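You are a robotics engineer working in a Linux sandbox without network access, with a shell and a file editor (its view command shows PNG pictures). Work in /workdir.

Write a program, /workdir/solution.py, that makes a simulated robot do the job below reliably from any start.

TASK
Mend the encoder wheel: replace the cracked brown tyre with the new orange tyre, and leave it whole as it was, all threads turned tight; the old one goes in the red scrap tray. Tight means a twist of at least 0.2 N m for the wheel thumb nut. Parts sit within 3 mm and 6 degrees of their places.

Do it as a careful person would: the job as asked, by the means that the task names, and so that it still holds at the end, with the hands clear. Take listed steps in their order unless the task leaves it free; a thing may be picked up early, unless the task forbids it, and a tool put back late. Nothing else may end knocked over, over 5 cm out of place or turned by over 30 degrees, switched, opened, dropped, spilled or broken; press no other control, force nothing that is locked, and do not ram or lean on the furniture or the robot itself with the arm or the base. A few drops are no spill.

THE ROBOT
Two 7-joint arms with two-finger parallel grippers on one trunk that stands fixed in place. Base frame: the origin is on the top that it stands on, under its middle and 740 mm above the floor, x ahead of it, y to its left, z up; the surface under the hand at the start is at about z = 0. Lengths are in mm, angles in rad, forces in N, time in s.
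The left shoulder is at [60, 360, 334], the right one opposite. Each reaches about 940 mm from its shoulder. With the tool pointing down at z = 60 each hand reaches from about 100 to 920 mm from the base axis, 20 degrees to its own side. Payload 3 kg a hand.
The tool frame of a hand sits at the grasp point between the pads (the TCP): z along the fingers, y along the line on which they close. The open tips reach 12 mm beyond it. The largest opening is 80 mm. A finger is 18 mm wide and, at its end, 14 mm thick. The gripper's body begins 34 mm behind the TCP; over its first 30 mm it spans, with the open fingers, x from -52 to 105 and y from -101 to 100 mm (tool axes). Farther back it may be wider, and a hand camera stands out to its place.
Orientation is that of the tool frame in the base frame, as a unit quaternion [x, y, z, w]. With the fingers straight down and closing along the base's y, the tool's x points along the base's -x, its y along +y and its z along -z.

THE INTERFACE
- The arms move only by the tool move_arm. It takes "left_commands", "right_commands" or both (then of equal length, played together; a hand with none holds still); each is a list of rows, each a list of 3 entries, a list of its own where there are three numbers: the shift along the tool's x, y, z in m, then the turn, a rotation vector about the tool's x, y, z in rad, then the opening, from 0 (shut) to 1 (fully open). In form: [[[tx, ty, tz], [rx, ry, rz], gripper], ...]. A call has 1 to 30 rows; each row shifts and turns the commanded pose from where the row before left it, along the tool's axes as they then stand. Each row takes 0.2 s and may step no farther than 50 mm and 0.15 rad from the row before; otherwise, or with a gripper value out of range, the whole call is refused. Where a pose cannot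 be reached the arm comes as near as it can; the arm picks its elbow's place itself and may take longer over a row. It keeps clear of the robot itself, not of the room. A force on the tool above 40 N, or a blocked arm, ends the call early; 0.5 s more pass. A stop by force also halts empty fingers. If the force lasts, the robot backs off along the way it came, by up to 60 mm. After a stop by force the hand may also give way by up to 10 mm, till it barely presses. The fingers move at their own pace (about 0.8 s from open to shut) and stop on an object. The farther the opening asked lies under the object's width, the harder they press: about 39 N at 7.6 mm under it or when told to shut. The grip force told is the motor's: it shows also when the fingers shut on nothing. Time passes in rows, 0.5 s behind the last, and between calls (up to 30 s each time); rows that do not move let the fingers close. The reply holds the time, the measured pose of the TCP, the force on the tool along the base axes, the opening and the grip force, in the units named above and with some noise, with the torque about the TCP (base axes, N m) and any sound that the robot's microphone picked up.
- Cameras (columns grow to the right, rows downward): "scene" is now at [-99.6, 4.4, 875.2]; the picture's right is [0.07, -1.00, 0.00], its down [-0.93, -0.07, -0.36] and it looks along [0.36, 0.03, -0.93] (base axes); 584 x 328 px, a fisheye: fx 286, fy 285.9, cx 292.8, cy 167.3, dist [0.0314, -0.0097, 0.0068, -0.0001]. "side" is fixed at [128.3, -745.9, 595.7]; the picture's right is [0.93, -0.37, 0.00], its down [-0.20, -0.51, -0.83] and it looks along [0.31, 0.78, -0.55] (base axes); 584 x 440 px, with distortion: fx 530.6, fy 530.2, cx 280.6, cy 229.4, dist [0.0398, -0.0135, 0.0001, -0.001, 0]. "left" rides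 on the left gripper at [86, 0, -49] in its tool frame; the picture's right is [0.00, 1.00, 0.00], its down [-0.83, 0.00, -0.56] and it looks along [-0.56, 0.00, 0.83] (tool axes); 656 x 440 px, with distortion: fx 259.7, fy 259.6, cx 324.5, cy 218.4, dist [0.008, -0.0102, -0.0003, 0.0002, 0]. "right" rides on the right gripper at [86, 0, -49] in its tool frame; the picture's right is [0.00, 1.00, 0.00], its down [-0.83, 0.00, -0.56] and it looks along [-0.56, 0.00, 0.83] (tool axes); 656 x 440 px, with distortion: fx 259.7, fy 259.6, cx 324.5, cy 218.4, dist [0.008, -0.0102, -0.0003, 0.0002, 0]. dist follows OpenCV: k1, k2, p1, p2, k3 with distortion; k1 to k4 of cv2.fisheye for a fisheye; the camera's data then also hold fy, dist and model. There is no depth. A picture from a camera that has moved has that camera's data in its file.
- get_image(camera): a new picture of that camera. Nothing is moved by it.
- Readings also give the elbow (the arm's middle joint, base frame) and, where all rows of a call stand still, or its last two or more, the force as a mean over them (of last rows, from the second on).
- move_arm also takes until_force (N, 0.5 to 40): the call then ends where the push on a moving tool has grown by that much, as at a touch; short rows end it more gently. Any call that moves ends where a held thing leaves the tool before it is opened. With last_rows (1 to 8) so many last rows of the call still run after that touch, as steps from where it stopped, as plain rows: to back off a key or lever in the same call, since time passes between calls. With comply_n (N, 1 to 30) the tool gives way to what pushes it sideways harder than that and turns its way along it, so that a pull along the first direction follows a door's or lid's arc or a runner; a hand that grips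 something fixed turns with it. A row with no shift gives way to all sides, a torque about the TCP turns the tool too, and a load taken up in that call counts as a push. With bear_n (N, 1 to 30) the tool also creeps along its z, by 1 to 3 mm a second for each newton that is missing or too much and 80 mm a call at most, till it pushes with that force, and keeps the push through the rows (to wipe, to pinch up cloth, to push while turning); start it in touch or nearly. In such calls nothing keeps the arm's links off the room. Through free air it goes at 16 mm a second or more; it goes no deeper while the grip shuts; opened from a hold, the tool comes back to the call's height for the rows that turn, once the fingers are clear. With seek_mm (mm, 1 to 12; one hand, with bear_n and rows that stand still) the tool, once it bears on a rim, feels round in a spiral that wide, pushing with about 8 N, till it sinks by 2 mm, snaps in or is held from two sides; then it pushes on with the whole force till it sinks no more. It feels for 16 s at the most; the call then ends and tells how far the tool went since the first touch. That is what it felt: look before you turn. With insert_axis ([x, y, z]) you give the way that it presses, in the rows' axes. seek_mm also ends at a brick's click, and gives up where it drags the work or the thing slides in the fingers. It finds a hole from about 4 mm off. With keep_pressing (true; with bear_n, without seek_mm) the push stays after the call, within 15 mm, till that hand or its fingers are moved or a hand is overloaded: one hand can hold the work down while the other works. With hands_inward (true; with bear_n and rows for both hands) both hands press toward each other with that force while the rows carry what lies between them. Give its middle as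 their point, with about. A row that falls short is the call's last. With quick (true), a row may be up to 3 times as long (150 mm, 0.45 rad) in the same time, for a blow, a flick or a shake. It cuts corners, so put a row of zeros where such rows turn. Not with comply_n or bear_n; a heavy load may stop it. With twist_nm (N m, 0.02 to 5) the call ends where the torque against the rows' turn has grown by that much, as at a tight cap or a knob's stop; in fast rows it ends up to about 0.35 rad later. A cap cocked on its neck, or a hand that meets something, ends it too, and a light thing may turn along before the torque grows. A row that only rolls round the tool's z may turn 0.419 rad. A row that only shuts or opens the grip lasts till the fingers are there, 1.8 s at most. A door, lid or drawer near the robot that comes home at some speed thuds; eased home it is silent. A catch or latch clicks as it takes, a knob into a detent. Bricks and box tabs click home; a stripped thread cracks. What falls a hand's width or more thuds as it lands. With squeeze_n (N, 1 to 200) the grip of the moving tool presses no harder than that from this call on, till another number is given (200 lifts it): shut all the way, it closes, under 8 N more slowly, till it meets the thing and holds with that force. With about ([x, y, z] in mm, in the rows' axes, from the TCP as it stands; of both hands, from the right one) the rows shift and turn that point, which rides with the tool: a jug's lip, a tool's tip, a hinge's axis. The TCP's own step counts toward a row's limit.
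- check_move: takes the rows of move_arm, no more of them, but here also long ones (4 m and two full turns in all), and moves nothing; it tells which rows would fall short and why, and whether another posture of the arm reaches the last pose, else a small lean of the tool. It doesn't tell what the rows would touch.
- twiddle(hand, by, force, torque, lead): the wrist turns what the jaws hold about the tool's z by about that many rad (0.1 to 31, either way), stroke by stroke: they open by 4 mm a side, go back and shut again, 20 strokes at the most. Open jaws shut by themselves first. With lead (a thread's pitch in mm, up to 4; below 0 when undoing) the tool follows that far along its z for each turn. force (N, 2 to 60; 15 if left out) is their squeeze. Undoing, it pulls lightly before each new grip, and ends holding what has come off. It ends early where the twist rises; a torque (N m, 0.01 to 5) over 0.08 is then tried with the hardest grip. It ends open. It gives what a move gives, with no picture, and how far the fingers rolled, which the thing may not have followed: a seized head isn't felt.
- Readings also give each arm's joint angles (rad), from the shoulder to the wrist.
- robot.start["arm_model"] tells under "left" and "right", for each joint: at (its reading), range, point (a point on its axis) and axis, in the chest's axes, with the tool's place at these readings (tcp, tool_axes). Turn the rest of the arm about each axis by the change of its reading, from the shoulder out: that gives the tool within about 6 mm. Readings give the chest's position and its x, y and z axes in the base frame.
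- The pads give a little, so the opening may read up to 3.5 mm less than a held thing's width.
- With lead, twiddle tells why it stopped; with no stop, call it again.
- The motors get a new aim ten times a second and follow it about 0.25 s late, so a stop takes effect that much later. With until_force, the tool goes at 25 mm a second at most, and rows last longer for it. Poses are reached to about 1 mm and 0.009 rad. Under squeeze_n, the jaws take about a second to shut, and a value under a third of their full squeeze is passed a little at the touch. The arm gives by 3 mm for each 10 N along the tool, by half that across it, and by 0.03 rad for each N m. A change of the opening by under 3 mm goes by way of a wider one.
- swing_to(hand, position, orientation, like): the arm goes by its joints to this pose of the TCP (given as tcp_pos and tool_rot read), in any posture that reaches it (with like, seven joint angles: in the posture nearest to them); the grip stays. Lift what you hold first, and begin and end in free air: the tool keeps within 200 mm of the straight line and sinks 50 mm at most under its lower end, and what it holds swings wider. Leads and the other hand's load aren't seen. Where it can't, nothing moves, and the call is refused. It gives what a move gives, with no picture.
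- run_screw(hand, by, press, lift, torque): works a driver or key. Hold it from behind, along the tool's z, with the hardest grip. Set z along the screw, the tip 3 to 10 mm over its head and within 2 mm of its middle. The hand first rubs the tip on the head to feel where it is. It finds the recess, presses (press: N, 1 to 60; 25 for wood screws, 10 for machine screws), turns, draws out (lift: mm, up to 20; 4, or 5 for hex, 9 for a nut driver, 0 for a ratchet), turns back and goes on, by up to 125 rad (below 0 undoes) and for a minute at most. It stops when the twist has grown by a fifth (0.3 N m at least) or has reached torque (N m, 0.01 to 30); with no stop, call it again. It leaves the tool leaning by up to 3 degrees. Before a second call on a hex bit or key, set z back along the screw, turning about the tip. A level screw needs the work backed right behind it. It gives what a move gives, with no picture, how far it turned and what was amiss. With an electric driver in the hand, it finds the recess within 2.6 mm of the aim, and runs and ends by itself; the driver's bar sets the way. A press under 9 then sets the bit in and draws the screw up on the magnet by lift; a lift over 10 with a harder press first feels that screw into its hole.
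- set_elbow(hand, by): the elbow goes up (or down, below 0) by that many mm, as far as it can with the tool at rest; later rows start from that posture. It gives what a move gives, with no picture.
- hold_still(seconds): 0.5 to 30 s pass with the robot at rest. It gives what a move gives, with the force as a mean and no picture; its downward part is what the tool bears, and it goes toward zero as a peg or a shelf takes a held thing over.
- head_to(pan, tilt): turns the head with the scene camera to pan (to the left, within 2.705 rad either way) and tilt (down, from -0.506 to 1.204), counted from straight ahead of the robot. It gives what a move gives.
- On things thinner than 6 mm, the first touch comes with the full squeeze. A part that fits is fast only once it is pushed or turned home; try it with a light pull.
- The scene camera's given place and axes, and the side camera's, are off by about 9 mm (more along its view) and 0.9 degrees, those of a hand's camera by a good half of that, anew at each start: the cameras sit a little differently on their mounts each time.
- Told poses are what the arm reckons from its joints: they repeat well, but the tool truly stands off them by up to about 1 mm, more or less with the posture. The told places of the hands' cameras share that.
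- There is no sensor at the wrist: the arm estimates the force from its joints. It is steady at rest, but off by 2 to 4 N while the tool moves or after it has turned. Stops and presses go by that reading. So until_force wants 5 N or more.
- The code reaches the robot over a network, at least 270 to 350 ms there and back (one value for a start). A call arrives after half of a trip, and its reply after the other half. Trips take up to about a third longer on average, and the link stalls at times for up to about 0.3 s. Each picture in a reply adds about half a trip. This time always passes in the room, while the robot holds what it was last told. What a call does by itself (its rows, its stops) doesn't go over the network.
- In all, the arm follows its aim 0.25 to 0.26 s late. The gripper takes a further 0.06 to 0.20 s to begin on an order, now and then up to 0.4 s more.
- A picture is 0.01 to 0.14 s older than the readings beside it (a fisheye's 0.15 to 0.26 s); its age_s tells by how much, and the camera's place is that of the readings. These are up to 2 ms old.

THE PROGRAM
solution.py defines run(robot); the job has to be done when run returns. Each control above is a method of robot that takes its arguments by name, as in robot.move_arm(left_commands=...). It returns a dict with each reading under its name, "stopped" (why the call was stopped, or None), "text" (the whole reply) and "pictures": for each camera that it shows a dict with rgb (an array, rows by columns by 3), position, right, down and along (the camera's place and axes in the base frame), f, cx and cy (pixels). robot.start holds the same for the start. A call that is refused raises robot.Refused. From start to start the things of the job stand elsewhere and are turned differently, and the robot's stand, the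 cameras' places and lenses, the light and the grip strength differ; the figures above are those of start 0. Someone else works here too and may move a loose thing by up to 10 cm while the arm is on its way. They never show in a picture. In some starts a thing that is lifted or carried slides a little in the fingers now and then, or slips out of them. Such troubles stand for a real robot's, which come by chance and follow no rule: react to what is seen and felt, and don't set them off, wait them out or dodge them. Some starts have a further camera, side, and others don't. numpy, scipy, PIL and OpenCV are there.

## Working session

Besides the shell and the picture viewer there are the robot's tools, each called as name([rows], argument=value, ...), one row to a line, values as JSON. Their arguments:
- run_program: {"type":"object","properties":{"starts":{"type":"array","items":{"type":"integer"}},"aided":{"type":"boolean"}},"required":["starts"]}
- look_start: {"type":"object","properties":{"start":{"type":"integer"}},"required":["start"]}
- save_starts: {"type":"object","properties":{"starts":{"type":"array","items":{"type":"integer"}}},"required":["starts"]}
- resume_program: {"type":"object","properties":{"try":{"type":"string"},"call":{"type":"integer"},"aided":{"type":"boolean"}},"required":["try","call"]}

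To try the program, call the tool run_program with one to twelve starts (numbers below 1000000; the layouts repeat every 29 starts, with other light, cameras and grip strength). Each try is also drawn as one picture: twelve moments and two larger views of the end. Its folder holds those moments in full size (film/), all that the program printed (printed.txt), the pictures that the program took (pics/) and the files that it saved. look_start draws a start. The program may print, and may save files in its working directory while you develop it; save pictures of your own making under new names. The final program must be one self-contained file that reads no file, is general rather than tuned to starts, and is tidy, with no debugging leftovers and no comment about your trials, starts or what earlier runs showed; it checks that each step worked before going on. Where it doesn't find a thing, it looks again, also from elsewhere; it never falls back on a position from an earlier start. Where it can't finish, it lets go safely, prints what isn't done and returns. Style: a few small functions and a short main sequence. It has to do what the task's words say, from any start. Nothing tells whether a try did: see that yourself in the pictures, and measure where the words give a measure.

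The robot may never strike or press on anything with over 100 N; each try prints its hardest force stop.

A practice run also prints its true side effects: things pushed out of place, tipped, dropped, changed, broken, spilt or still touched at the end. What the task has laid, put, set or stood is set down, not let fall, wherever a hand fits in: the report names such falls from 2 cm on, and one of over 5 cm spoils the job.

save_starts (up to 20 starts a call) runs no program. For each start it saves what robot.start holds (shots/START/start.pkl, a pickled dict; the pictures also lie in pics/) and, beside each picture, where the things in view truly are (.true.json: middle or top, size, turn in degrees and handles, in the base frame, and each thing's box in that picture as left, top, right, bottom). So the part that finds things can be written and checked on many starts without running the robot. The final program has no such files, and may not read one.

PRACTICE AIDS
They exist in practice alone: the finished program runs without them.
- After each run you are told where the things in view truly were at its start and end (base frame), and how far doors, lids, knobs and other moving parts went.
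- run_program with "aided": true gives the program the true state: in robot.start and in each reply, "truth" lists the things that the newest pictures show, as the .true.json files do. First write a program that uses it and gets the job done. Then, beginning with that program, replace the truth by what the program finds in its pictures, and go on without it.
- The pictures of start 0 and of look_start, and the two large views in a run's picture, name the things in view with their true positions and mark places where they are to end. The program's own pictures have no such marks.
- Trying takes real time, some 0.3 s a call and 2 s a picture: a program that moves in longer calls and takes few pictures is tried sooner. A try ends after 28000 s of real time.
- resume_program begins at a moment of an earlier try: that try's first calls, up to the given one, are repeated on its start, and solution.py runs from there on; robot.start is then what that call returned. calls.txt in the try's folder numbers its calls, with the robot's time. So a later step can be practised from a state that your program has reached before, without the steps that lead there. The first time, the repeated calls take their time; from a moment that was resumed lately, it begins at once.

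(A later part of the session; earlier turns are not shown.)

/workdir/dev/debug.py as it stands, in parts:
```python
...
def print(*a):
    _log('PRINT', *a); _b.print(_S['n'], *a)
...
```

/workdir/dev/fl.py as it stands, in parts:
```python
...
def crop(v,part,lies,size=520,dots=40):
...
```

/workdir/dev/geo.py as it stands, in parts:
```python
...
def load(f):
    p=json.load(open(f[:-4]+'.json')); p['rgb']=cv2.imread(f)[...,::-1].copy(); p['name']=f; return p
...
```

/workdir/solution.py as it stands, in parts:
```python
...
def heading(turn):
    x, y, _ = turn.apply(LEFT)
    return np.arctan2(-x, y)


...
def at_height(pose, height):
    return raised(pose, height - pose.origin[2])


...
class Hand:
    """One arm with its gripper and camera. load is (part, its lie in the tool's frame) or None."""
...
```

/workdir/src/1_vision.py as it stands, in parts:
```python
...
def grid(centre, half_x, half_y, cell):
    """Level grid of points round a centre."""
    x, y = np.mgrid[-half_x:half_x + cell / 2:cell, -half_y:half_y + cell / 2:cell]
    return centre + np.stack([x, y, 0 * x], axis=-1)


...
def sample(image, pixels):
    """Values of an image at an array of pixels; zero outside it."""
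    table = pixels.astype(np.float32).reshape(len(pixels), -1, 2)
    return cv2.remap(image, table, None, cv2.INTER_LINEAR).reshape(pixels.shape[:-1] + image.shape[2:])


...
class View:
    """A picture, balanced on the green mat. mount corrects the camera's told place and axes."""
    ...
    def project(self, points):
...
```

View /workdir/runs/038_start315/film.png

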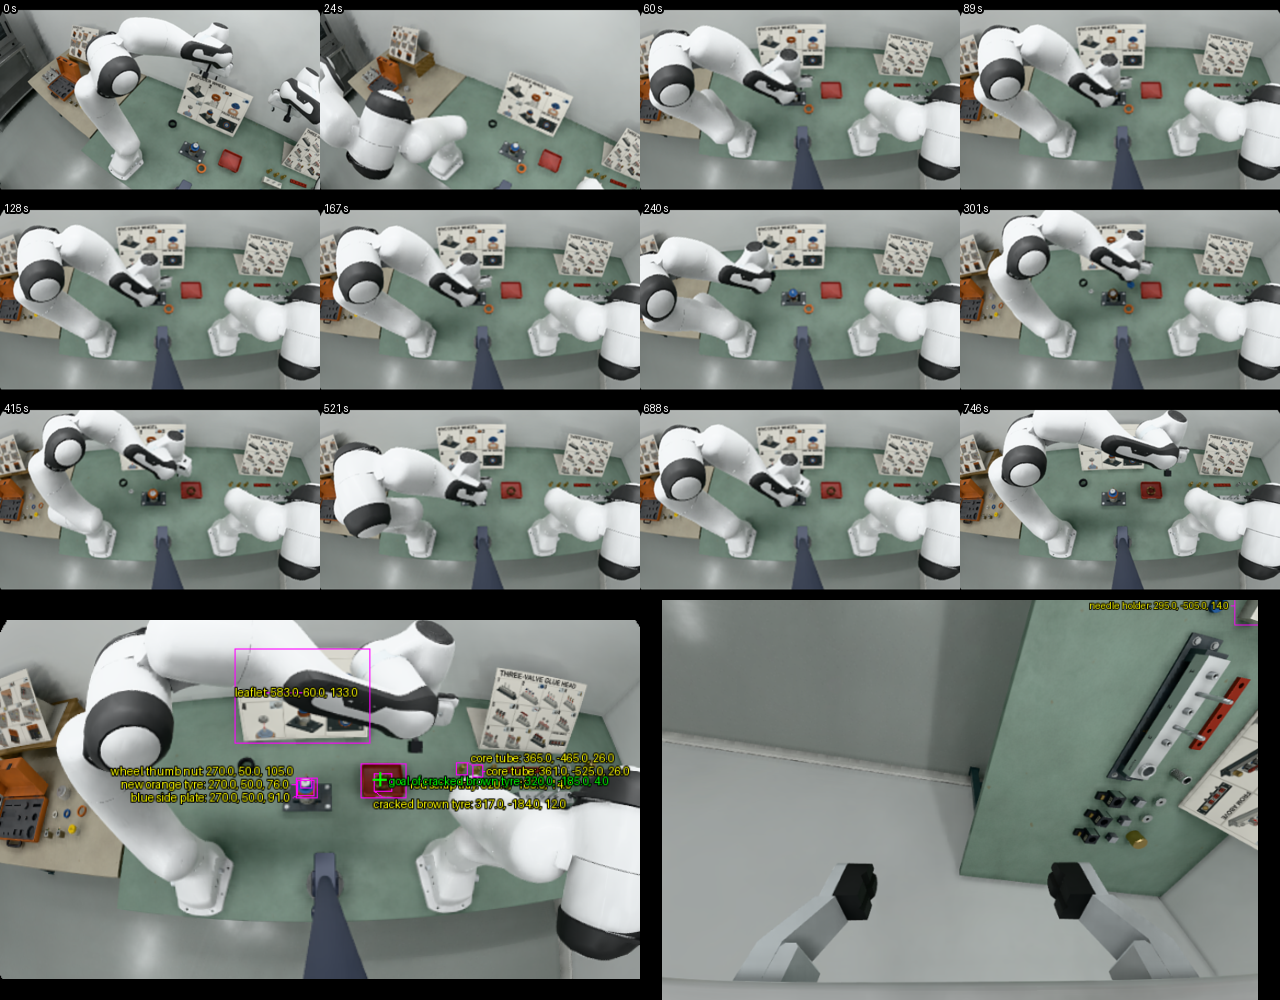

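```bash
cd /workdir && python3 - <<'E'
from PIL import Image
a=[Image.open(f'runs/038_start315/pics/{n}_left.png').convert('RGB') for n in ('045','464')]
im=Image.new('RGB',(1280,640))
for i,x in enumerate(a):
    im.paste(x.crop((220,100,440,320)).resize((640,640),Image.LANCZOS),(640*i,0))
im.save('dev/a.png')
E
```

```text
(no output)
```

View /workdir/dev/a.png

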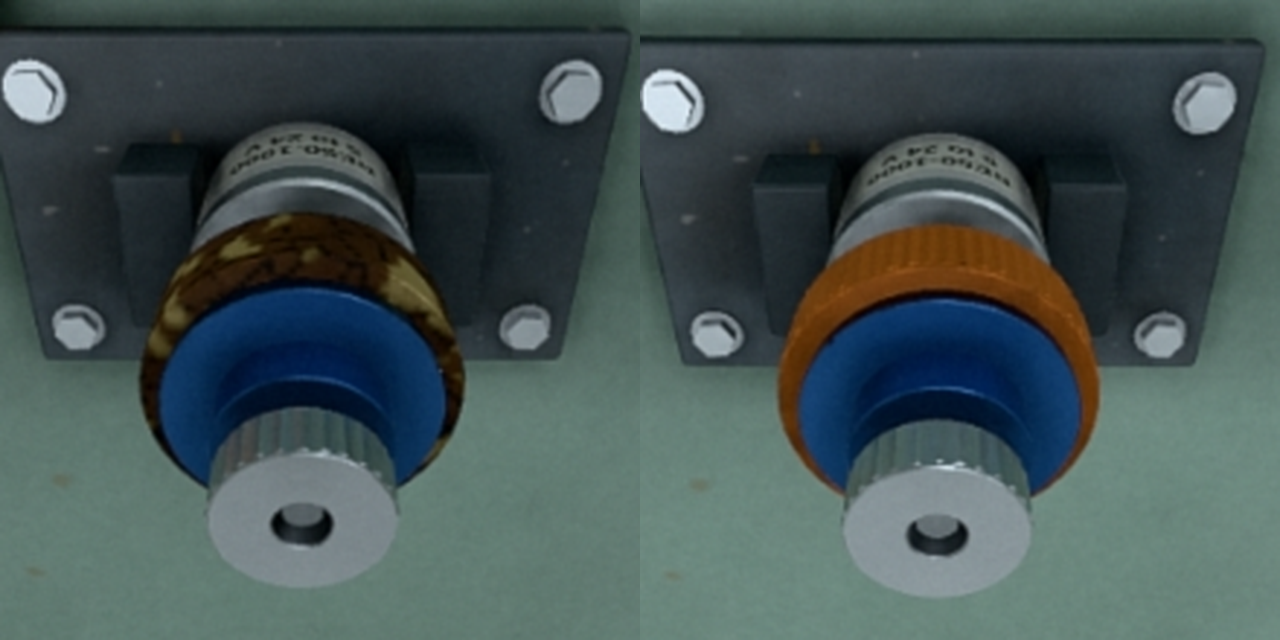

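run_program(starts=[324,325,326,327,328,7013,18452,90377,123457,404040,651208,987654])

```text
start 324: the program ran to its end; ended at 802 s after 429 calls; force stops 0; side effects: none; picture: runs/039_start324/film.png
truly, at the start (base frame, mm): new orange tyre middle [229.0, 256.0, 8.0], turned 67.0 degrees; blue side plate middle [220.0, 50.0, 91.0], turned -90.0 degrees; wheel thumb nut middle [220.0, 50.0, 105.0], turned -90.0 degrees; cracked brown tyre middle [220.0, 50.0, 76.0], turned -90.0 degrees; scrap top [270.0, -185.0, 4.0], turned -90.0 degrees; leaflet middle [506.0, -49.0, 133.0], turned -84.0 degrees; smooth black tyre middle [335.0, 250.0, 8.0], turned -90.0 degrees; red scrap tray middle [270.0, -185.0, 14.0], turned -90.0 degrees
truly, at the end (base frame, mm): new orange tyre middle [220.0, 50.0, 76.0], turned -70.0 degrees; blue side plate middle [220.0, 50.0, 91.0], turned -87.0 degrees; wheel thumb nut middle [220.0, 50.0, 105.0], turned -29.0 degrees; cracked brown tyre middle [269.0, -186.0, 12.0], turned -90.0 degrees; scrap top [270.0, -186.0, 4.0], turned -90.0 degrees; red scrap tray middle [270.0, -186.0, 14.0], turned -90.0 degrees; leaflet middle [506.0, -49.0, 133.0], turned -84.0 degrees; core tube middle [315.0, -465.0, 26.0], turned -90.0 degrees; needle holder middle [245.0, -505.0, 14.0], turned -90.0 degrees; core tube middle [311.0, -525.0, 26.0], turned -90.0 degrees
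The wheel has its new tyre, the nut is tight, and the old tyre is in the tray.

start 325: the program ran to its end; ended at 928 s after 495 calls; force stops 0; side effects: none; picture: runs/039_start325/film.png
truly, at the start (base frame, mm): new orange tyre middle [234.0, 198.0, 8.0], turned 41.0 degrees; blue side plate middle [220.0, 50.0, 91.0], turned -90.0 degrees; wheel thumb nut middle [220.0, 50.0, 105.0], turned -90.0 degrees; cracked brown tyre middle [220.0, 50.0, 76.0], turned -90.0 degrees; scrap top [270.0, -185.0, 4.0], turned -90.0 degrees; leaflet middle [478.0, -48.0, 133.0], turned -87.0 degrees; smooth black tyre middle [335.0, 250.0, 8.0], turned -90.0 degrees; red scrap tray middle [270.0, -185.0, 14.0], turned -90.0 degrees
truly, at the end (base frame, mm): new orange tyre middle [220.0, 50.0, 76.0], turned -80.0 degrees; blue side plate middle [220.0, 51.0, 91.0], turned -106.0 degrees; wheel thumb nut middle [220.0, 50.0, 105.0], turned -39.0 degrees; cracked brown tyre middle [268.0, -185.0, 12.0], turned -83.0 degrees; scrap top [270.0, -185.0, 4.0], turned -90.0 degrees; red scrap tray middle [270.0, -185.0, 14.0], turned -90.0 degrees; leaflet middle [478.0, -48.0, 133.0], turned -87.0 degrees; core tube middle [315.0, -465.0, 26.0], turned -90.0 degrees; needle holder middle [245.0, -505.0, 14.0], turned -90.0 degrees; core tube middle [311.0, -525.0, 26.0], turned -90.0 degrees
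Trouble: the side plate slipped out of the fingers
Trouble: the new tyre slipped out of the fingers
The wheel has its new tyre, the nut is tight, and the old tyre is in the tray.

start 326: the program ran to its end; ended at 736 s after 441 calls; force stops 0; side effects: none; picture: runs/039_start326/film.png
truly, at the start (base frame, mm): new orange tyre middle [138.0, 184.0, 8.0], turned -109.0 degrees; blue side plate middle [270.0, -50.0, 91.0], turned -90.0 degrees; wheel thumb nut middle [270.0, -50.0, 105.0], turned -90.0 degrees; cracked brown tyre middle [270.0, -50.0, 76.0], turned -90.0 degrees; scrap top [320.0, -285.0, 4.0], turned -90.0 degrees; leaflet middle [540.0, -28.0, 133.0], turned -86.0 degrees; smooth black tyre middle [385.0, 150.0, 8.0], turned -90.0 degrees; red scrap tray middle [320.0, -285.0, 14.0], turned -90.0 degrees
truly, at the end (base frame, mm): new orange tyre middle [270.0, -50.0, 76.0], turned 175.0 degrees; blue side plate middle [270.0, -50.0, 91.0], turned -92.0 degrees; wheel thumb nut middle [270.0, -50.0, 105.0], turned 5.0 degrees; cracked brown tyre middle [322.0, -284.0, 12.0], turned -90.0 degrees; scrap top [320.0, -285.0, 4.0], turned -90.0 degrees; red scrap tray middle [320.0, -285.0, 14.0], turned -90.0 degrees; plunger needle middle [295.0, -560.0, 29.0], turned -90.0 degrees; leaflet middle [540.0, -28.0, 133.0], turned -86.0 degrees; core tube middle [365.0, -565.0, 26.0], turned -90.0 degrees; small blue seal middle [222.0, -545.0, 4.0], turned -90.0 degrees; plunger needle middle [295.0, -605.0, 29.0], turned -90.0 degrees; needle holder middle [295.0, -605.0, 14.0], turned -90.0 degrees; core tube middle [361.0, -625.0, 26.0], turned -90.0 degrees; small blue seal middle [226.0, -605.0, 4.0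], turned -90.0 degrees; plunger needle middle [295.0, -650.0, 29.0], turned -90.0 degrees
The wheel has its new tyre, the nut is tight, and the old tyre is in the tray.

start 327: the program ran to its end; ended at 760 s after 434 calls; force stops 0; side effects: none; picture: runs/039_start327/film.png
truly, at the start (base frame, mm): new orange tyre middle [307.0, 384.0, 8.0], turned -11.0 degrees; blue side plate middle [220.0, 100.0, 91.0], turned -90.0 degrees; wheel thumb nut middle [220.0, 100.0, 105.0], turned -90.0 degrees; cracked brown tyre middle [220.0, 100.0, 76.0], turned -90.0 degrees; scrap top [270.0, -135.0, 4.0], turned -90.0 degrees; leaflet middle [521.0, 19.0, 133.0], turned -92.0 degrees; smooth black tyre middle [335.0, 300.0, 8.0], turned -90.0 degrees
truly, at the end (base frame, mm): new orange tyre middle [220.0, 100.0, 76.0], turned -79.0 degrees; blue side plate middle [220.0, 99.0, 91.0], turned -94.0 degrees; wheel thumb nut middle [220.0, 100.0, 105.0], turned -143.0 degrees; cracked brown tyre middle [270.0, -134.0, 12.0], turned -90.0 degrees; scrap top [270.0, -136.0, 4.0], turned -90.0 degrees; red scrap tray middle [270.0, -136.0, 14.0], turned -90.0 degrees; leaflet middle [521.0, 19.0, 133.0], turned -92.0 degrees; plunger needle middle [245.0, -410.0, 29.0], turned -90.0 degrees; core tube middle [315.0, -415.0, 26.0], turned -90.0 degrees; small blue seal middle [172.0, -395.0, 4.0], turned -90.0 degrees; plunger needle middle [245.0, -455.0, 29.0], turned -90.0 degrees; needle holder middle [245.0, -455.0, 14.0], turned -90.0 degrees; core tube middle [311.0, -475.0, 26.0], turned -90.0 degrees; small blue seal middle [176.0, -455.0, 4.0], turned -90.0 degrees; plunger needle middle [245.0, -500.0, 29.0], turned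 -90.0 degrees
The wheel has its new tyre, the nut is tight, and the old tyre is in the tray.

start 328: the program ran to its end; ended at 871 s after 469 calls; force stops 0; side effects: none; picture: runs/039_start328/film.png
truly, at the start (base frame, mm): new orange tyre middle [225.0, 119.0, 8.0], turned -40.0 degrees; blue side plate middle [270.0, -50.0, 91.0], turned -90.0 degrees; wheel thumb nut middle [270.0, -50.0, 105.0], turned -90.0 degrees; cracked brown tyre middle [270.0, -50.0, 76.0], turned -90.0 degrees; scrap top [320.0, -285.0, 4.0], turned -90.0 degrees; leaflet middle [559.0, -129.0, 133.0], turned -93.0 degrees; red scrap tray middle [320.0, -285.0, 14.0], turned -90.0 degrees; smooth black tyre middle [385.0, 150.0, 8.0], turned -90.0 degrees; plunger needle middle [295.0, -560.0, 29.0], turned -90.0 degrees
truly, at the end (base frame, mm): new orange tyre middle [270.0, -50.0, 76.0], turned -42.0 degrees; blue side plate middle [270.0, -50.0, 91.0], turned 152.0 degrees; wheel thumb nut middle [270.0, -50.0, 105.0], turned 72.0 degrees; cracked brown tyre middle [319.0, -286.0, 12.0], turned -90.0 degrees; scrap top [320.0, -286.0, 4.0], turned -90.0 degrees; red scrap tray middle [320.0, -286.0, 14.0], turned -90.0 degrees; leaflet middle [559.0, -129.0, 133.0], turned -93.0 degrees; plunger needle middle [295.0, -560.0, 29.0], turned -90.0 degrees; core tube middle [365.0, -565.0, 26.0], turned -90.0 degrees; small blue seal middle [222.0, -545.0, 4.0], turned -90.0 degrees; plunger needle middle [295.0, -605.0, 29.0], turned -90.0 degrees; needle holder middle [295.0, -605.0, 14.0], turned -90.0 degrees; core tube middle [361.0, -625.0, 26.0], turned -90.0 degrees; small blue seal middle [226.0, -605.0, 4.0], turned -90.0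 degrees; plunger needle middle [295.0, -650.0, 29.0], turned -90.0 degrees
Trouble: the side plate slipped out of the fingers
Trouble: the side plate slipped out of the fingers
The wheel has its new tyre, the nut is tight, and the old tyre is in the tray.

start 7013: the program ran to its end; ended at 820 s after 459 calls; force stops 1, the hardest at 40 N; side effects: none; picture: runs/039_start7013/film.png
truly, at the start (base frame, mm): new orange tyre middle [209.0, 265.0, 8.0], turned 46.0 degrees; blue side plate middle [220.0, 50.0, 91.0], turned -90.0 degrees; wheel thumb nut middle [220.0, 50.0, 105.0], turned -90.0 degrees; cracked brown tyre middle [220.0, 50.0, 76.0], turned -90.0 degrees; scrap top [270.0, -185.0, 4.0], turned -90.0 degrees; leaflet middle [494.0, 2.0, 133.0], turned -91.0 degrees; smooth black tyre middle [335.0, 250.0, 8.0], turned -90.0 degrees; red scrap tray middle [270.0, -185.0, 14.0], turned -90.0 degrees
truly, at the end (base frame, mm): new orange tyre middle [220.0, 50.0, 76.0], turned -107.0 degrees; blue side plate middle [220.0, 50.0, 91.0], turned -92.0 degrees; wheel thumb nut middle [220.0, 50.0, 105.0], turned 93.0 degrees; cracked brown tyre middle [270.0, -184.0, 12.0], turned -90.0 degrees; scrap top [270.0, -185.0, 4.0], turned -90.0 degrees; red scrap tray middle [270.0, -185.0, 14.0], turned -90.0 degrees; leaflet middle [494.0, 2.0, 133.0], turned -91.0 degrees; plunger needle middle [245.0, -460.0, 29.0], turned -90.0 degrees; core tube middle [315.0, -465.0, 26.0], turned -90.0 degrees; small blue seal middle [172.0, -445.0, 4.0], turned -90.0 degrees; plunger needle middle [245.0, -505.0, 29.0], turned -90.0 degrees; needle holder middle [245.0, -505.0, 14.0], turned -90.0 degrees; core tube middle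 [311.0, -525.0, 26.0], turned -90.0 degrees; small blue seal middle [176.0, -505.0, 4.0], turned -90.0 degrees; plunger needle middle [245.0, -550.0, 29.0], turned -90.0 degrees
The wheel has its new tyre, the nut is tight, and the old tyre is in the tray.

start 18452: the program ran to its end; ended at 4 s after 4 calls; force stops 1, the hardest at 40 N; side effects: none; picture: runs/039_start18452/film.png
truly, at the start (base frame, mm): new orange tyre middle [307.0, 384.0, 8.0], turned -11.0 degrees; blue side plate middle [220.0, 100.0, 91.0], turned -90.0 degrees; wheel thumb nut middle [220.0, 100.0, 105.0], turned -90.0 degrees; cracked brown tyre middle [220.0, 100.0, 76.0], turned -90.0 degrees; scrap top [270.0, -135.0, 4.0], turned -90.0 degrees; leaflet middle [521.0, 19.0, 133.0], turned -92.0 degrees; smooth black tyre middle [335.0, 300.0, 8.0], turned -90.0 degrees
truly, at the end (base frame, mm): new orange tyre middle [307.0, 384.0, 8.0], turned -11.0 degrees; blue side plate middle [220.0, 100.0, 91.0], turned -90.0 degrees; wheel thumb nut middle [220.0, 100.0, 105.0], turned -90.0 degrees; cracked brown tyre middle [220.0, 100.0, 76.0], turned -90.0 degrees; scrap top [270.0, -135.0, 4.0], turned -90.0 degrees; leaflet middle [521.0, 19.0, 133.0], turned -92.0 degrees; smooth black tyre middle [335.0, 300.0, 8.0], turned -90.0 degrees
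Stopped: the right hand did not get to [ 300. -620.  480.]: stopped in row 3 (right hand): the force on the tool passed its limit at 40 N (the readings are from after the stop); the commanded pose is now the measured one. Not done: find the things; unscrew the thumb nut; take off the side plate; put the old tyre in the tray; put on the new tyre; put back the side plate; screw the thumb nut tight; see that the old tyre is still in the tray; move the hands clear

start 90377: the program ran to its end; ended at 693 s after 398 calls; force stops 0; side effects: none; picture: runs/039_start90377/film.png
truly, at the start (base frame, mm): new orange tyre middle [141.0, 90.0, 8.0], turned 16.0 degrees; blue side plate middle [270.0, 50.0, 91.0], turned -90.0 degrees; wheel thumb nut middle [270.0, 50.0, 105.0], turned -90.0 degrees; cracked brown tyre middle [270.0, 50.0, 76.0], turned -90.0 degrees; scrap top [320.0, -185.0, 4.0], turned -90.0 degrees; leaflet middle [547.0, 116.0, 133.0], turned -87.0 degrees; smooth black tyre middle [385.0, 250.0, 8.0], turned -90.0 degrees; red scrap tray middle [320.0, -185.0, 14.0], turned -90.0 degrees
truly, at the end (base frame, mm): new orange tyre middle [270.0, 50.0, 76.0], turned 14.0 degrees; blue side plate middle [270.0, 51.0, 91.0], turned 160.0 degrees; wheel thumb nut middle [270.0, 50.0, 105.0], turned 59.0 degrees; cracked brown tyre middle [319.0, -186.0, 12.0], turned -90.0 degrees; scrap top [320.0, -185.0, 4.0], turned -90.0 degrees; red scrap tray middle [320.0, -185.0, 14.0], turned -90.0 degrees; plunger needle middle [295.0, -460.0, 29.0], turned -90.0 degrees; core tube middle [365.0, -465.0, 26.0], turned -90.0 degrees; small blue seal middle [222.0, -445.0, 4.0], turned -90.0 degrees; plunger needle middle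 [295.0, -505.0, 29.0], turned -90.0 degrees; needle holder middle [295.0, -505.0, 14.0], turned -90.0 degrees; leaflet middle [547.0, 116.0, 133.0], turned -87.0 degrees; core tube middle [361.0, -525.0, 26.0], turned -90.0 degrees; small blue seal middle [226.0, -505.0, 4.0], turned -90.0 degrees
The wheel has its new tyre, the nut is tight, and the old tyre is in the tray.

start 123457: the program ran to its end; ended at 807 s after 444 calls; force stops 0; side effects: none; picture: runs/039_start123457/film.png
truly, at the start (base frame, mm): new orange tyre middle [159.0, 204.0, 8.0], turned 177.0 degrees; blue side plate middle [270.0, -50.0, 91.0], turned -90.0 degrees; wheel thumb nut middle [270.0, -50.0, 105.0], turned -90.0 degrees; cracked brown tyre middle [270.0, -50.0, 76.0], turned -90.0 degrees; scrap top [320.0, -285.0, 4.0], turned -90.0 degrees; leaflet middle [576.0, 23.0, 133.0], turned -91.0 degrees; smooth black tyre middle [385.0, 150.0, 8.0], turned -90.0 degrees; red scrap tray middle [320.0, -285.0, 14.0], turned -90.0 degrees
truly, at the end (base frame, mm): new orange tyre middle [269.0, -50.0, 76.0], turned 87.0 degrees; blue side plate middle [270.0, -50.0, 91.0], turned -93.0 degrees; wheel thumb nut middle [270.0, -50.0, 105.0], turned -11.0 degrees; cracked brown tyre middle [320.0, -286.0, 12.0], turned -90.0 degrees; scrap top [320.0, -285.0, 4.0], turned -90.0 degrees; red scrap tray middle [320.0, -285.0, 14.0], turned -90.0 degrees; core tube middle [365.0, -565.0, 26.0], turned -90.0 degrees; small blue seal middle [222.0, -545.0, 4.0], turned -90.0 degrees; plunger needle middle [295.0, -605.0, 29.0], turned -90.0 degrees; needle holder middle [295.0, -605.0, 14.0], turned -90.0 degrees; core tube middle [361.0, -625.0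, 26.0], turned -90.0 degrees; small blue seal middle [226.0, -605.0, 4.0], turned -90.0 degrees; plunger needle middle [295.0, -650.0, 29.0], turned -90.0 degrees
The wheel has its new tyre, the nut is tight, and the old tyre is in the tray.

start 404040: the program ran to its end; ended at 800 s after 444 calls; force stops 0; side effects: none; picture: runs/039_start404040/film.png
truly, at the start (base frame, mm): new orange tyre middle [313.0, -77.0, 8.0], turned 122.0 degrees; blue side plate middle [220.0, 0.0, 91.0], turned -90.0 degrees; wheel thumb nut middle [220.0, 0.0, 105.0], turned -90.0 degrees; cracked brown tyre middle [220.0, 0.0, 76.0], turned -90.0 degrees; scrap top [270.0, -235.0, 4.0], turned -90.0 degrees; leaflet middle [500.0, -58.0, 133.0], turned -89.0 degrees; core tube middle [315.0, -515.0, 26.0], turned -90.0 degrees; red scrap tray middle [270.0, -235.0, 14.0], turned -90.0 degrees; plunger needle middle [245.0, -510.0, 29.0], turned -90.0 degrees; core tube middle [311.0, -575.0, 26.0], turned -90.0 degrees; plunger needle middle [245.0, -555.0, 29.0], turned -90.0 degrees; smooth black tyre middle [335.0, 200.0, 8.0], turned -90.0 degrees; needle holder middle [245.0, -555.0, 14.0], turned -90.0 degrees; plunger needle middle [245.0, -600.0, 29.0], turned -90.0 degrees; core tube middle [315.0, -635.0, 26.0], turned -90.0 degrees; small blue seal middle [172.0, -495.0, 4.0], turned -90.0 degrees
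truly, at the end (base frame, mm): new orange tyre middle [220.0, 0.0, 76.0], turned -14.0 degrees; blue side plate middle [220.0, 0.0, 91.0], turned -137.0 degrees; wheel thumb nut middle [220.0, 0.0, 105.0], turned 24.0 degrees; cracked brown tyre middle [268.0, -236.0, 12.0], turned -90.0 degrees; scrap top [270.0, -235.0, 4.0], turned -90.0 degrees; red scrap tray middle [270.0, -235.0, 14.0], turned -90.0 degrees; leaflet middle [500.0, -58.0, 133.0], turned -89.0 degrees; plunger needle middle [245.0, -510.0, 29.0], turned -90.0 degrees; core tube middle [315.0, -515.0, 26.0], turned -90.0 degrees; small blue seal middle [172.0, -495.0, 4.0], turned -90.0 degrees; plunger needle middle [245.0, -555.0, 29.0], turned -90.0 degrees; needle holder middle [245.0, -555.0, 14.0], turned -90.0 degrees; core tube middle [311.0, -575.0, 26.0], turned -90.0 degrees; small blue seal middle [176.0, -555.0, 4.0], turned -90.0 degrees; plunger needle middle [245.0, -600.0, 29.0], turned -90.0 degrees
Stopped: the left hand did not get to [ 269. -236.  300.]: out of reach. Not done: move the hands clear

start 651208: the program ran to its end; ended at 683 s after 395 calls; force stops 0; side effects: none; picture: runs/039_start651208/film.png
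truly, at the start (base frame, mm): new orange tyre middle [141.0, 90.0, 8.0], turned 16.0 degrees; blue side plate middle [270.0, 50.0, 91.0], turned -90.0 degrees; wheel thumb nut middle [270.0, 50.0, 105.0], turned -90.0 degrees; cracked brown tyre middle [270.0, 50.0, 76.0], turned -90.0 degrees; scrap top [320.0, -185.0, 4.0], turned -90.0 degrees; leaflet middle [547.0, 116.0, 133.0], turned -87.0 degrees; smooth black tyre middle [385.0, 250.0, 8.0], turned -90.0 degrees; red scrap tray middle [320.0, -185.0, 14.0], turned -90.0 degrees
truly, at the end (base frame, mm): new orange tyre middle [270.0, 50.0, 76.0], turned 14.0 degrees; blue side plate middle [270.0, 50.0, 91.0], turned 162.0 degrees; wheel thumb nut middle [270.0, 50.0, 105.0], turned -16.0 degrees; cracked brown tyre middle [317.0, -186.0, 12.0], turned -90.0 degrees; scrap top [320.0, -185.0, 4.0], turned -90.0 degrees; red scrap tray middle [320.0, -185.0, 14.0], turned -90.0 degrees; plunger needle middle [295.0, -460.0, 29.0], turned -90.0 degrees; core tube middle [365.0, -465.0, 26.0], turned -90.0 degrees; small blue seal middle [222.0, -445.0, 4.0], turned -90.0 degrees; plunger needle middle [295.0, -505.0, 29.0], turned -90.0 degrees; needle holder middle [295.0, -505.0, 14.0], turned -90.0 degrees; leaflet middle [547.0, 116.0, 133.0], turned -87.0 degrees; core tube middle [361.0, -525.0, 26.0], turned -90.0 degrees; small blue seal middle [226.0, -505.0, 4.0], turned -90.0 degrees; plunger needle middle [295.0, -550.0, 29.0], turned -90.0 degrees
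The wheel has its new tyre, the nut is tight, and the old tyre is in the tray.

start 987654: the program ran to its end; ended at 708 s after 444 calls; force stops 0; side effects: none; picture: runs/039_start987654/film.png
truly, at the start (base frame, mm): new orange tyre middle [270.0, 131.0, 8.0], turned -165.0 degrees; blue side plate middle [270.0, -150.0, 91.0], turned -90.0 degrees; wheel thumb nut middle [270.0, -150.0, 105.0], turned -90.0 degrees; cracked brown tyre middle [270.0, -150.0, 76.0], turned -90.0 degrees; scrap top [374.0, -74.0, 4.0], turned -91.0 degrees; leaflet middle [548.0, -183.0, 133.0], turned -90.0 degrees; smooth black tyre middle [385.0, 50.0, 8.0], turned -90.0 degrees; red scrap tray middle [374.0, -74.0, 14.0], turned -91.0 degrees
truly, at the end (base frame, mm): new orange tyre middle [270.0, -149.0, 76.0], turned -167.0 degrees; blue side plate middle [270.0, -150.0, 91.0], turned -109.0 degrees; wheel thumb nut middle [270.0, -150.0, 105.0], turned 172.0 degrees; cracked brown tyre middle [385.0, -74.0, 12.0], turned -90.0 degrees; scrap top [375.0, -74.0, 4.0], turned -91.0 degrees; red scrap tray middle [375.0, -74.0, 14.0], turned -91.0 degrees; leaflet middle [548.0, -183.0, 133.0], turned -90.0 degrees; smooth black tyre middle [385.0, 50.0, 8.0], turned -90.0 degrees
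The wheel has its new tyre, the nut is tight, and the old tyre is in the tray.
```

View /workdir/runs/039_start18452/film.png

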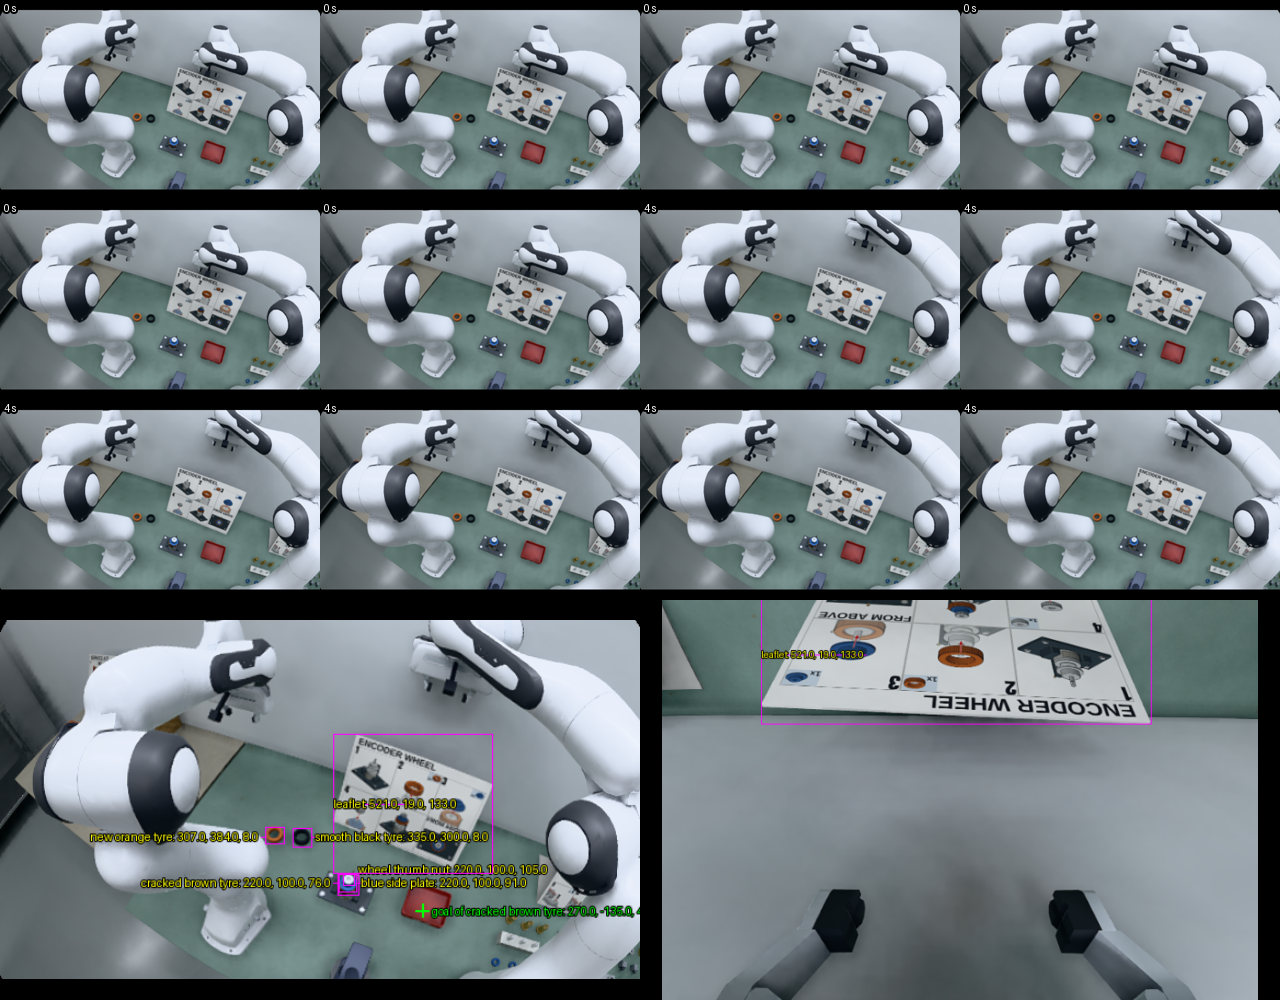

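save_starts(starts=[18452])

```text
shots/18452: start.pkl, pics/000_scene.true.json, pics/000_right.true.json, pics/000_left.true.json, pics/000_side.true.json
```

View /workdir/runs/039_start404040/film.png

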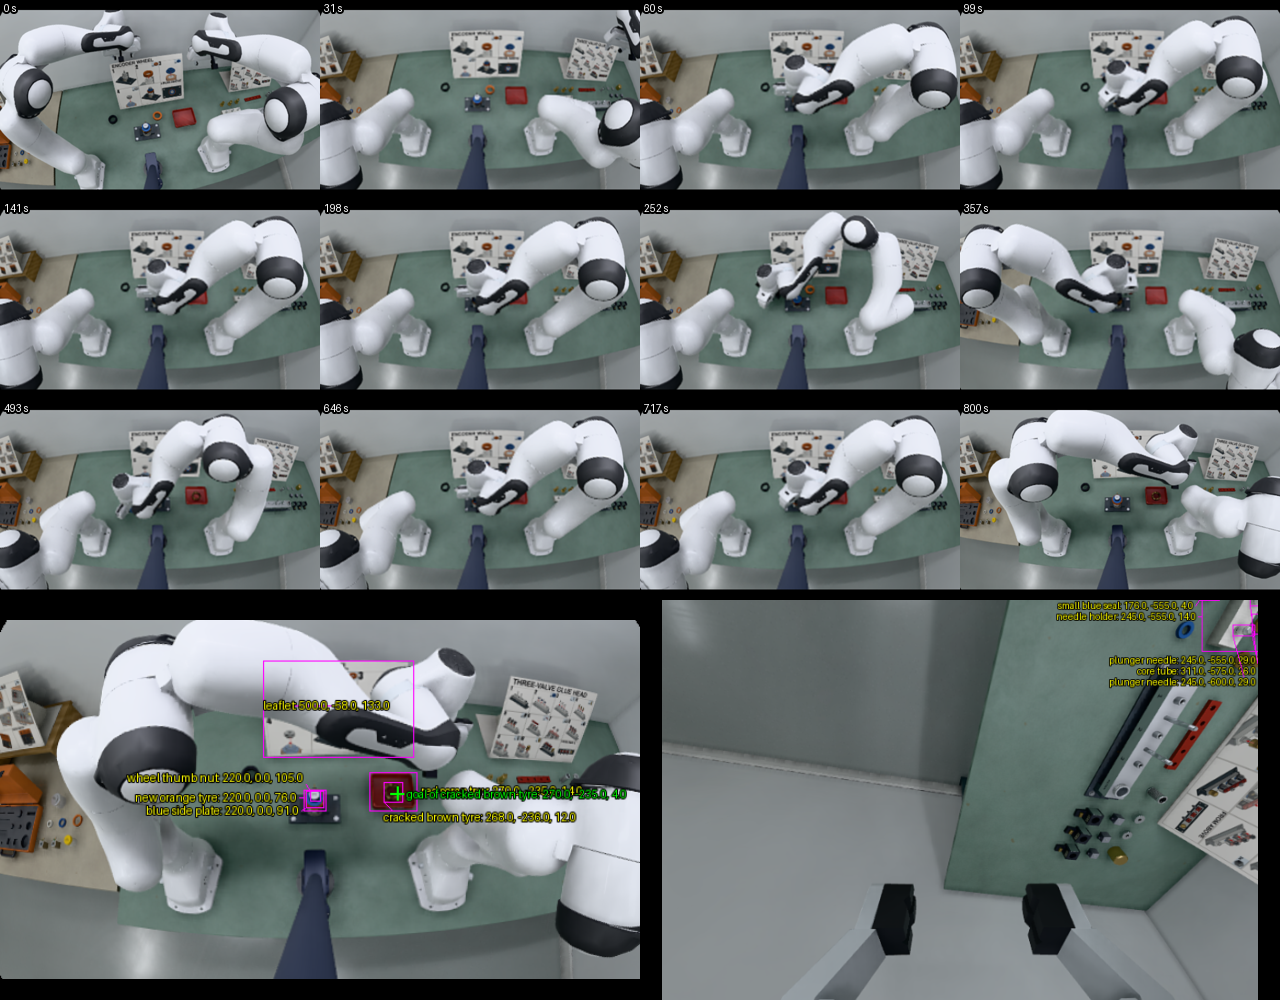

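```bash
cd /workdir && cat runs/039_start18452/calls.txt; cat > dev/arc.py <<'E'
import pickle,glob,sys,numpy as np
sys.path.insert(0,'.')
import solution as S
class R: pass
rows=[]
for f in sorted(glob.glob('shots/*/start.pkl'),key=lambda f:int(f.split('/')[1])):
    r=R(); r.start=pickle.load(open(f,'rb')); n=int(f.split('/')[1])
    out=[n,n%29]
    for side in ('right','left'):
        h=S.Hand(r,side); p0=h.pose.origin.copy(); yaw=S.heading(h.pose.turn)
        h.pose=S.at_height(h.pose,480); p,T=h.pose; xs=[p[0]]
        for sh,ro,_ in h.rows([h.gate],30):
            p=p+T.apply(sh)*1000; T=T*S.Rotation.from_rotvec(ro); xs.append(p[0])
        out+=[*p0.round(),round(yaw,2),round(max(xs)),round(xs[3])]
    rows.append(out)
rows=np.array(rows); np.set_printoptions(suppress=True,linewidth=200)
print(len(rows)); print(rows.min(0)); print(rows.max(0))
print(rows[np.argsort(-np.maximum(rows[:,6],rows[:,12]))[:14]])
print('closest hands'); print(rows[np.argsort(rows[:,9]-rows[:,3])[:6]])
E
python3 dev/arc.py
```

```text
1 0.3 s check_move
2 0.6 s check_move
3 2.8 s move_arm
4 4.1 s move_arm
90
[   0.    0.  407. -418.  291.   -0.  407.  392.  320.   34.  292.   -0.  330.  321.]
[18452.    28.   626.    89.   398.    -0.   626.   618.   642.   530.   400.    -0.   642.   635.]
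[[ 5002.    14.   583.  -296.   368.    -0.   583.   551.   642.   231.   371.    -0.   642.   615.]
 [    1.     1.   466.  -407.   389.     0.   466.   432.   623.    37.   329.    -0.   635.   635.]
 [    7.     7.   520.  -418.   382.    -0.   520.   467.   635.   198.   325.    -0.   635.   615.]
 [   19.    19.   626.  -253.   293.    -0.   626.   597.   581.   285.   324.    -0.   581.   552.]
 [18452.     8.   587.    50.   295.    -0.   626.   618.   436.   511.   363.    -0.   436.   373.]
 [ 5042.    25.   624.  -272.   292.    -0.   624.   590.   624.   227.   326.    -0.   624.   599.]
 [ 5034.    17.   535.  -257.   318.     0.   535.   519.   620.   158.   318.    -0.   620.   610.]
 [ 5053.     7.   481.  -398.   339.     0.   481.   443.   619.   161.   322.    -0.   619.   608.]
 [ 5045.    28.   553.    86.   302.    -0.   612.   594.   365.   488.   332.     0.   365.   334.]
 [   20.    20.   469.  -295.   334.    -0.   469.   459.   611.   261.   306.    -0.   611.   581.]
 [ 5036.    19.   527.  -113.   370.     0.   541.   541.   611.   320.   336.    -0.   611.   570.]
 [ 5040.    23.   610.  -210.   382.    -0.   610.   592.   482.   284.   292.    -0.   482.   471.]
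 [ 5013.    25.   609.  -280.   319.     0.   609.   577.   549.   200.   343.    -0.   549.   543.]
 [   14.    14.   510.  -210.   342.    -0.   512.   509.   607.   246.   320.    -0.   607.   583.]]
closest hands
[[5016.   28.  525.   89.  361.    0.  596.  573.  320.  415.  311.    0.  330.  330.]
 [5006.   18.  465. -140.  379.   -0.  488.  487.  446.  190.  359.   -0.  463.  462.]
 [   4.    4.  501. -262.  304.   -0.  501.  490.  479.   77.  382.   -0.  514.  508.]
 [5027.   10.  459. -286.  330.   -0.  460.  453.  481.   62.  390.   -0.  520.  513.]
 [   9.    9.  422. -301.  294.    0.  424.  422.  587.   48.  337.   -0.  602.  602.]
 [5055.    9.  440. -279.  322.   -0.  442.  440.  480.   71.  363.   -0.  517.  510.]]
```

```bash
cd /workdir && python3 - <<'E'
import pickle,numpy as np,cv2
import solution as S
from PIL import Image
ims=[]
for n in (18452,5045,5002,26):
    st=pickle.load(open(f'shots/{n}/start.pkl','rb'))
    v=S.View(st['pictures']['scene'],np.zeros(6))
    pts=S.grid(np.array([450.,0,0]),450,600,2)
    im=(np.clip(S.sample(v.rgb,v.project(pts)),0,1)*255).astype(np.uint8)[::-1,::-1].copy()
    for x in (600,650,700,750):
        r=int((900-x)/2); cv2.line(im,(0,r),(40,r),(255,0,0),1); cv2.putText(im,str(x),(42,r+4),0,0.4,(255,0,0)); cv2.line(im,(560,r),(600,r),(255,0,0),1)
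    cv2.putText(im,str(n),(250,440),0,0.6,(255,255,0))
    ims.append(im)
Image.fromarray(np.vstack([np.hstack(ims[:2]),np.hstack(ims[2:])])).save('dev/a.png')
E
cat > solution.py <<'E'
def run(robot):
    print(robot.start["text"])
    robot.get_image(camera="side")
    robot.head_to(pan=0, tilt=0.6)
    robot.get_image(camera="scene")
E
```

```text
(no output)
```

View /workdir/dev/a.png

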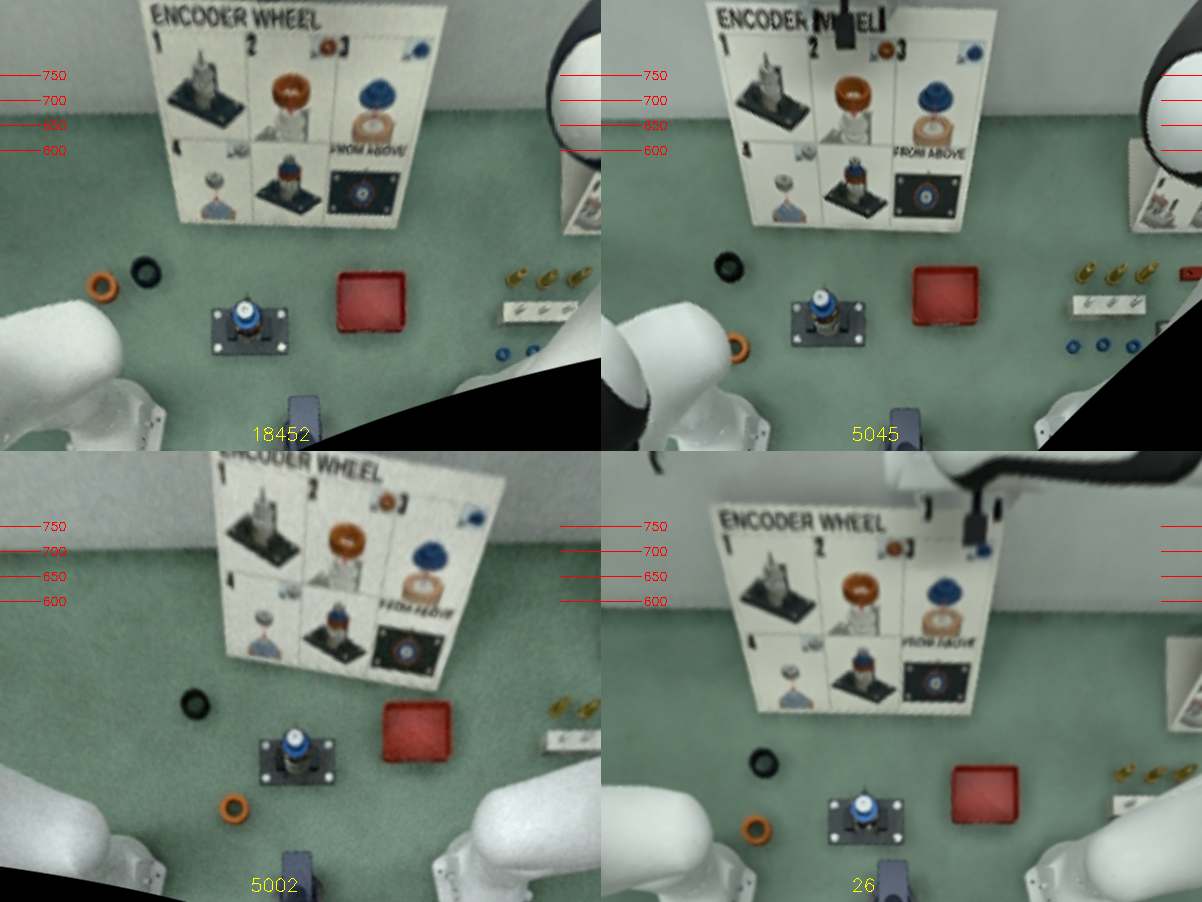

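resume_program(try="039_start18452", call=4)

```text
start 18452: the program ran to its end; ended at 7 s after 3 calls; force stops 1, the hardest at 40 N; side effects: none; picture: runs/041_start18452/film.png
truly, at the start (base frame, mm): new orange tyre middle [307.0, 384.0, 8.0], turned -11.0 degrees; blue side plate middle [220.0, 100.0, 91.0], turned -90.0 degrees; wheel thumb nut middle [220.0, 100.0, 105.0], turned -90.0 degrees; cracked brown tyre middle [220.0, 100.0, 76.0], turned -90.0 degrees; scrap top [270.0, -135.0, 4.0], turned -90.0 degrees; leaflet middle [521.0, 19.0, 133.0], turned -92.0 degrees; smooth black tyre middle [335.0, 300.0, 8.0], turned -90.0 degrees
truly, at the end (base frame, mm): new orange tyre middle [307.0, 384.0, 8.0], turned -11.0 degrees; blue side plate middle [220.0, 100.0, 91.0], turned -90.0 degrees; wheel thumb nut middle [220.0, 100.0, 105.0], turned -90.0 degrees; cracked brown tyre middle [220.0, 100.0, 76.0], turned -90.0 degrees; scrap top [270.0, -135.0, 4.0], turned -90.0 degrees; leaflet middle [521.0, 19.0, 133.0], turned -92.0 degrees; smooth black tyre middle [335.0, 300.0, 8.0], turned -90.0 degrees
clock: 4.1
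left_tcp_pos: [436.3, 511.2, 362.9]
left_tool_rot: [0.0, 1.0, 0.0, 0.0]
left_contact_force: [-0.3, 0.8, -0.2]
left_torque: [-0.19, 0.07, 0.03]
left_gripper_width: 79.9
left_grip_force: 0.1
left_joint angles: [-0.374, -0.461, -0.007, 2.457, -0.003, 1.143, -0.379]
left_elbow: [-2.2, 336.1, 654.0]
right_tcp_pos: [598.0, 14.8, 480.6]
right_tool_rot: [0.0, 1.0, 0.0, 0.001]
right_contact_force: [-0.1, -1.3, 0.9]
right_torque: [0.19, 0.17, -0.17]
right_gripper_width: 79.9
right_grip_force: 0.0
right_joint angles: [0.545, 0.342, 0.086, 1.227, -0.03, 1.571, 0.625]
right_elbow: [213.1, -259.0, 604.0]
right joints allow a turn about the tool's z of: [1.396, -4.363]
chest position: [0.0, -0.1, 334.0]
chest axes: [[1.0, -0.0001, 0.0], [0.0001, 1.0, 0.0], [0.0, 0.0, 1.0]]
head pan, tilt: [0.431, 0.941]
stops so far: 1, the hardest at 40 N
stopped in row 3 (right hand): the force on the tool passed its limit at 40 N (the readings are from after the stop); the commanded pose is now the measured one
```

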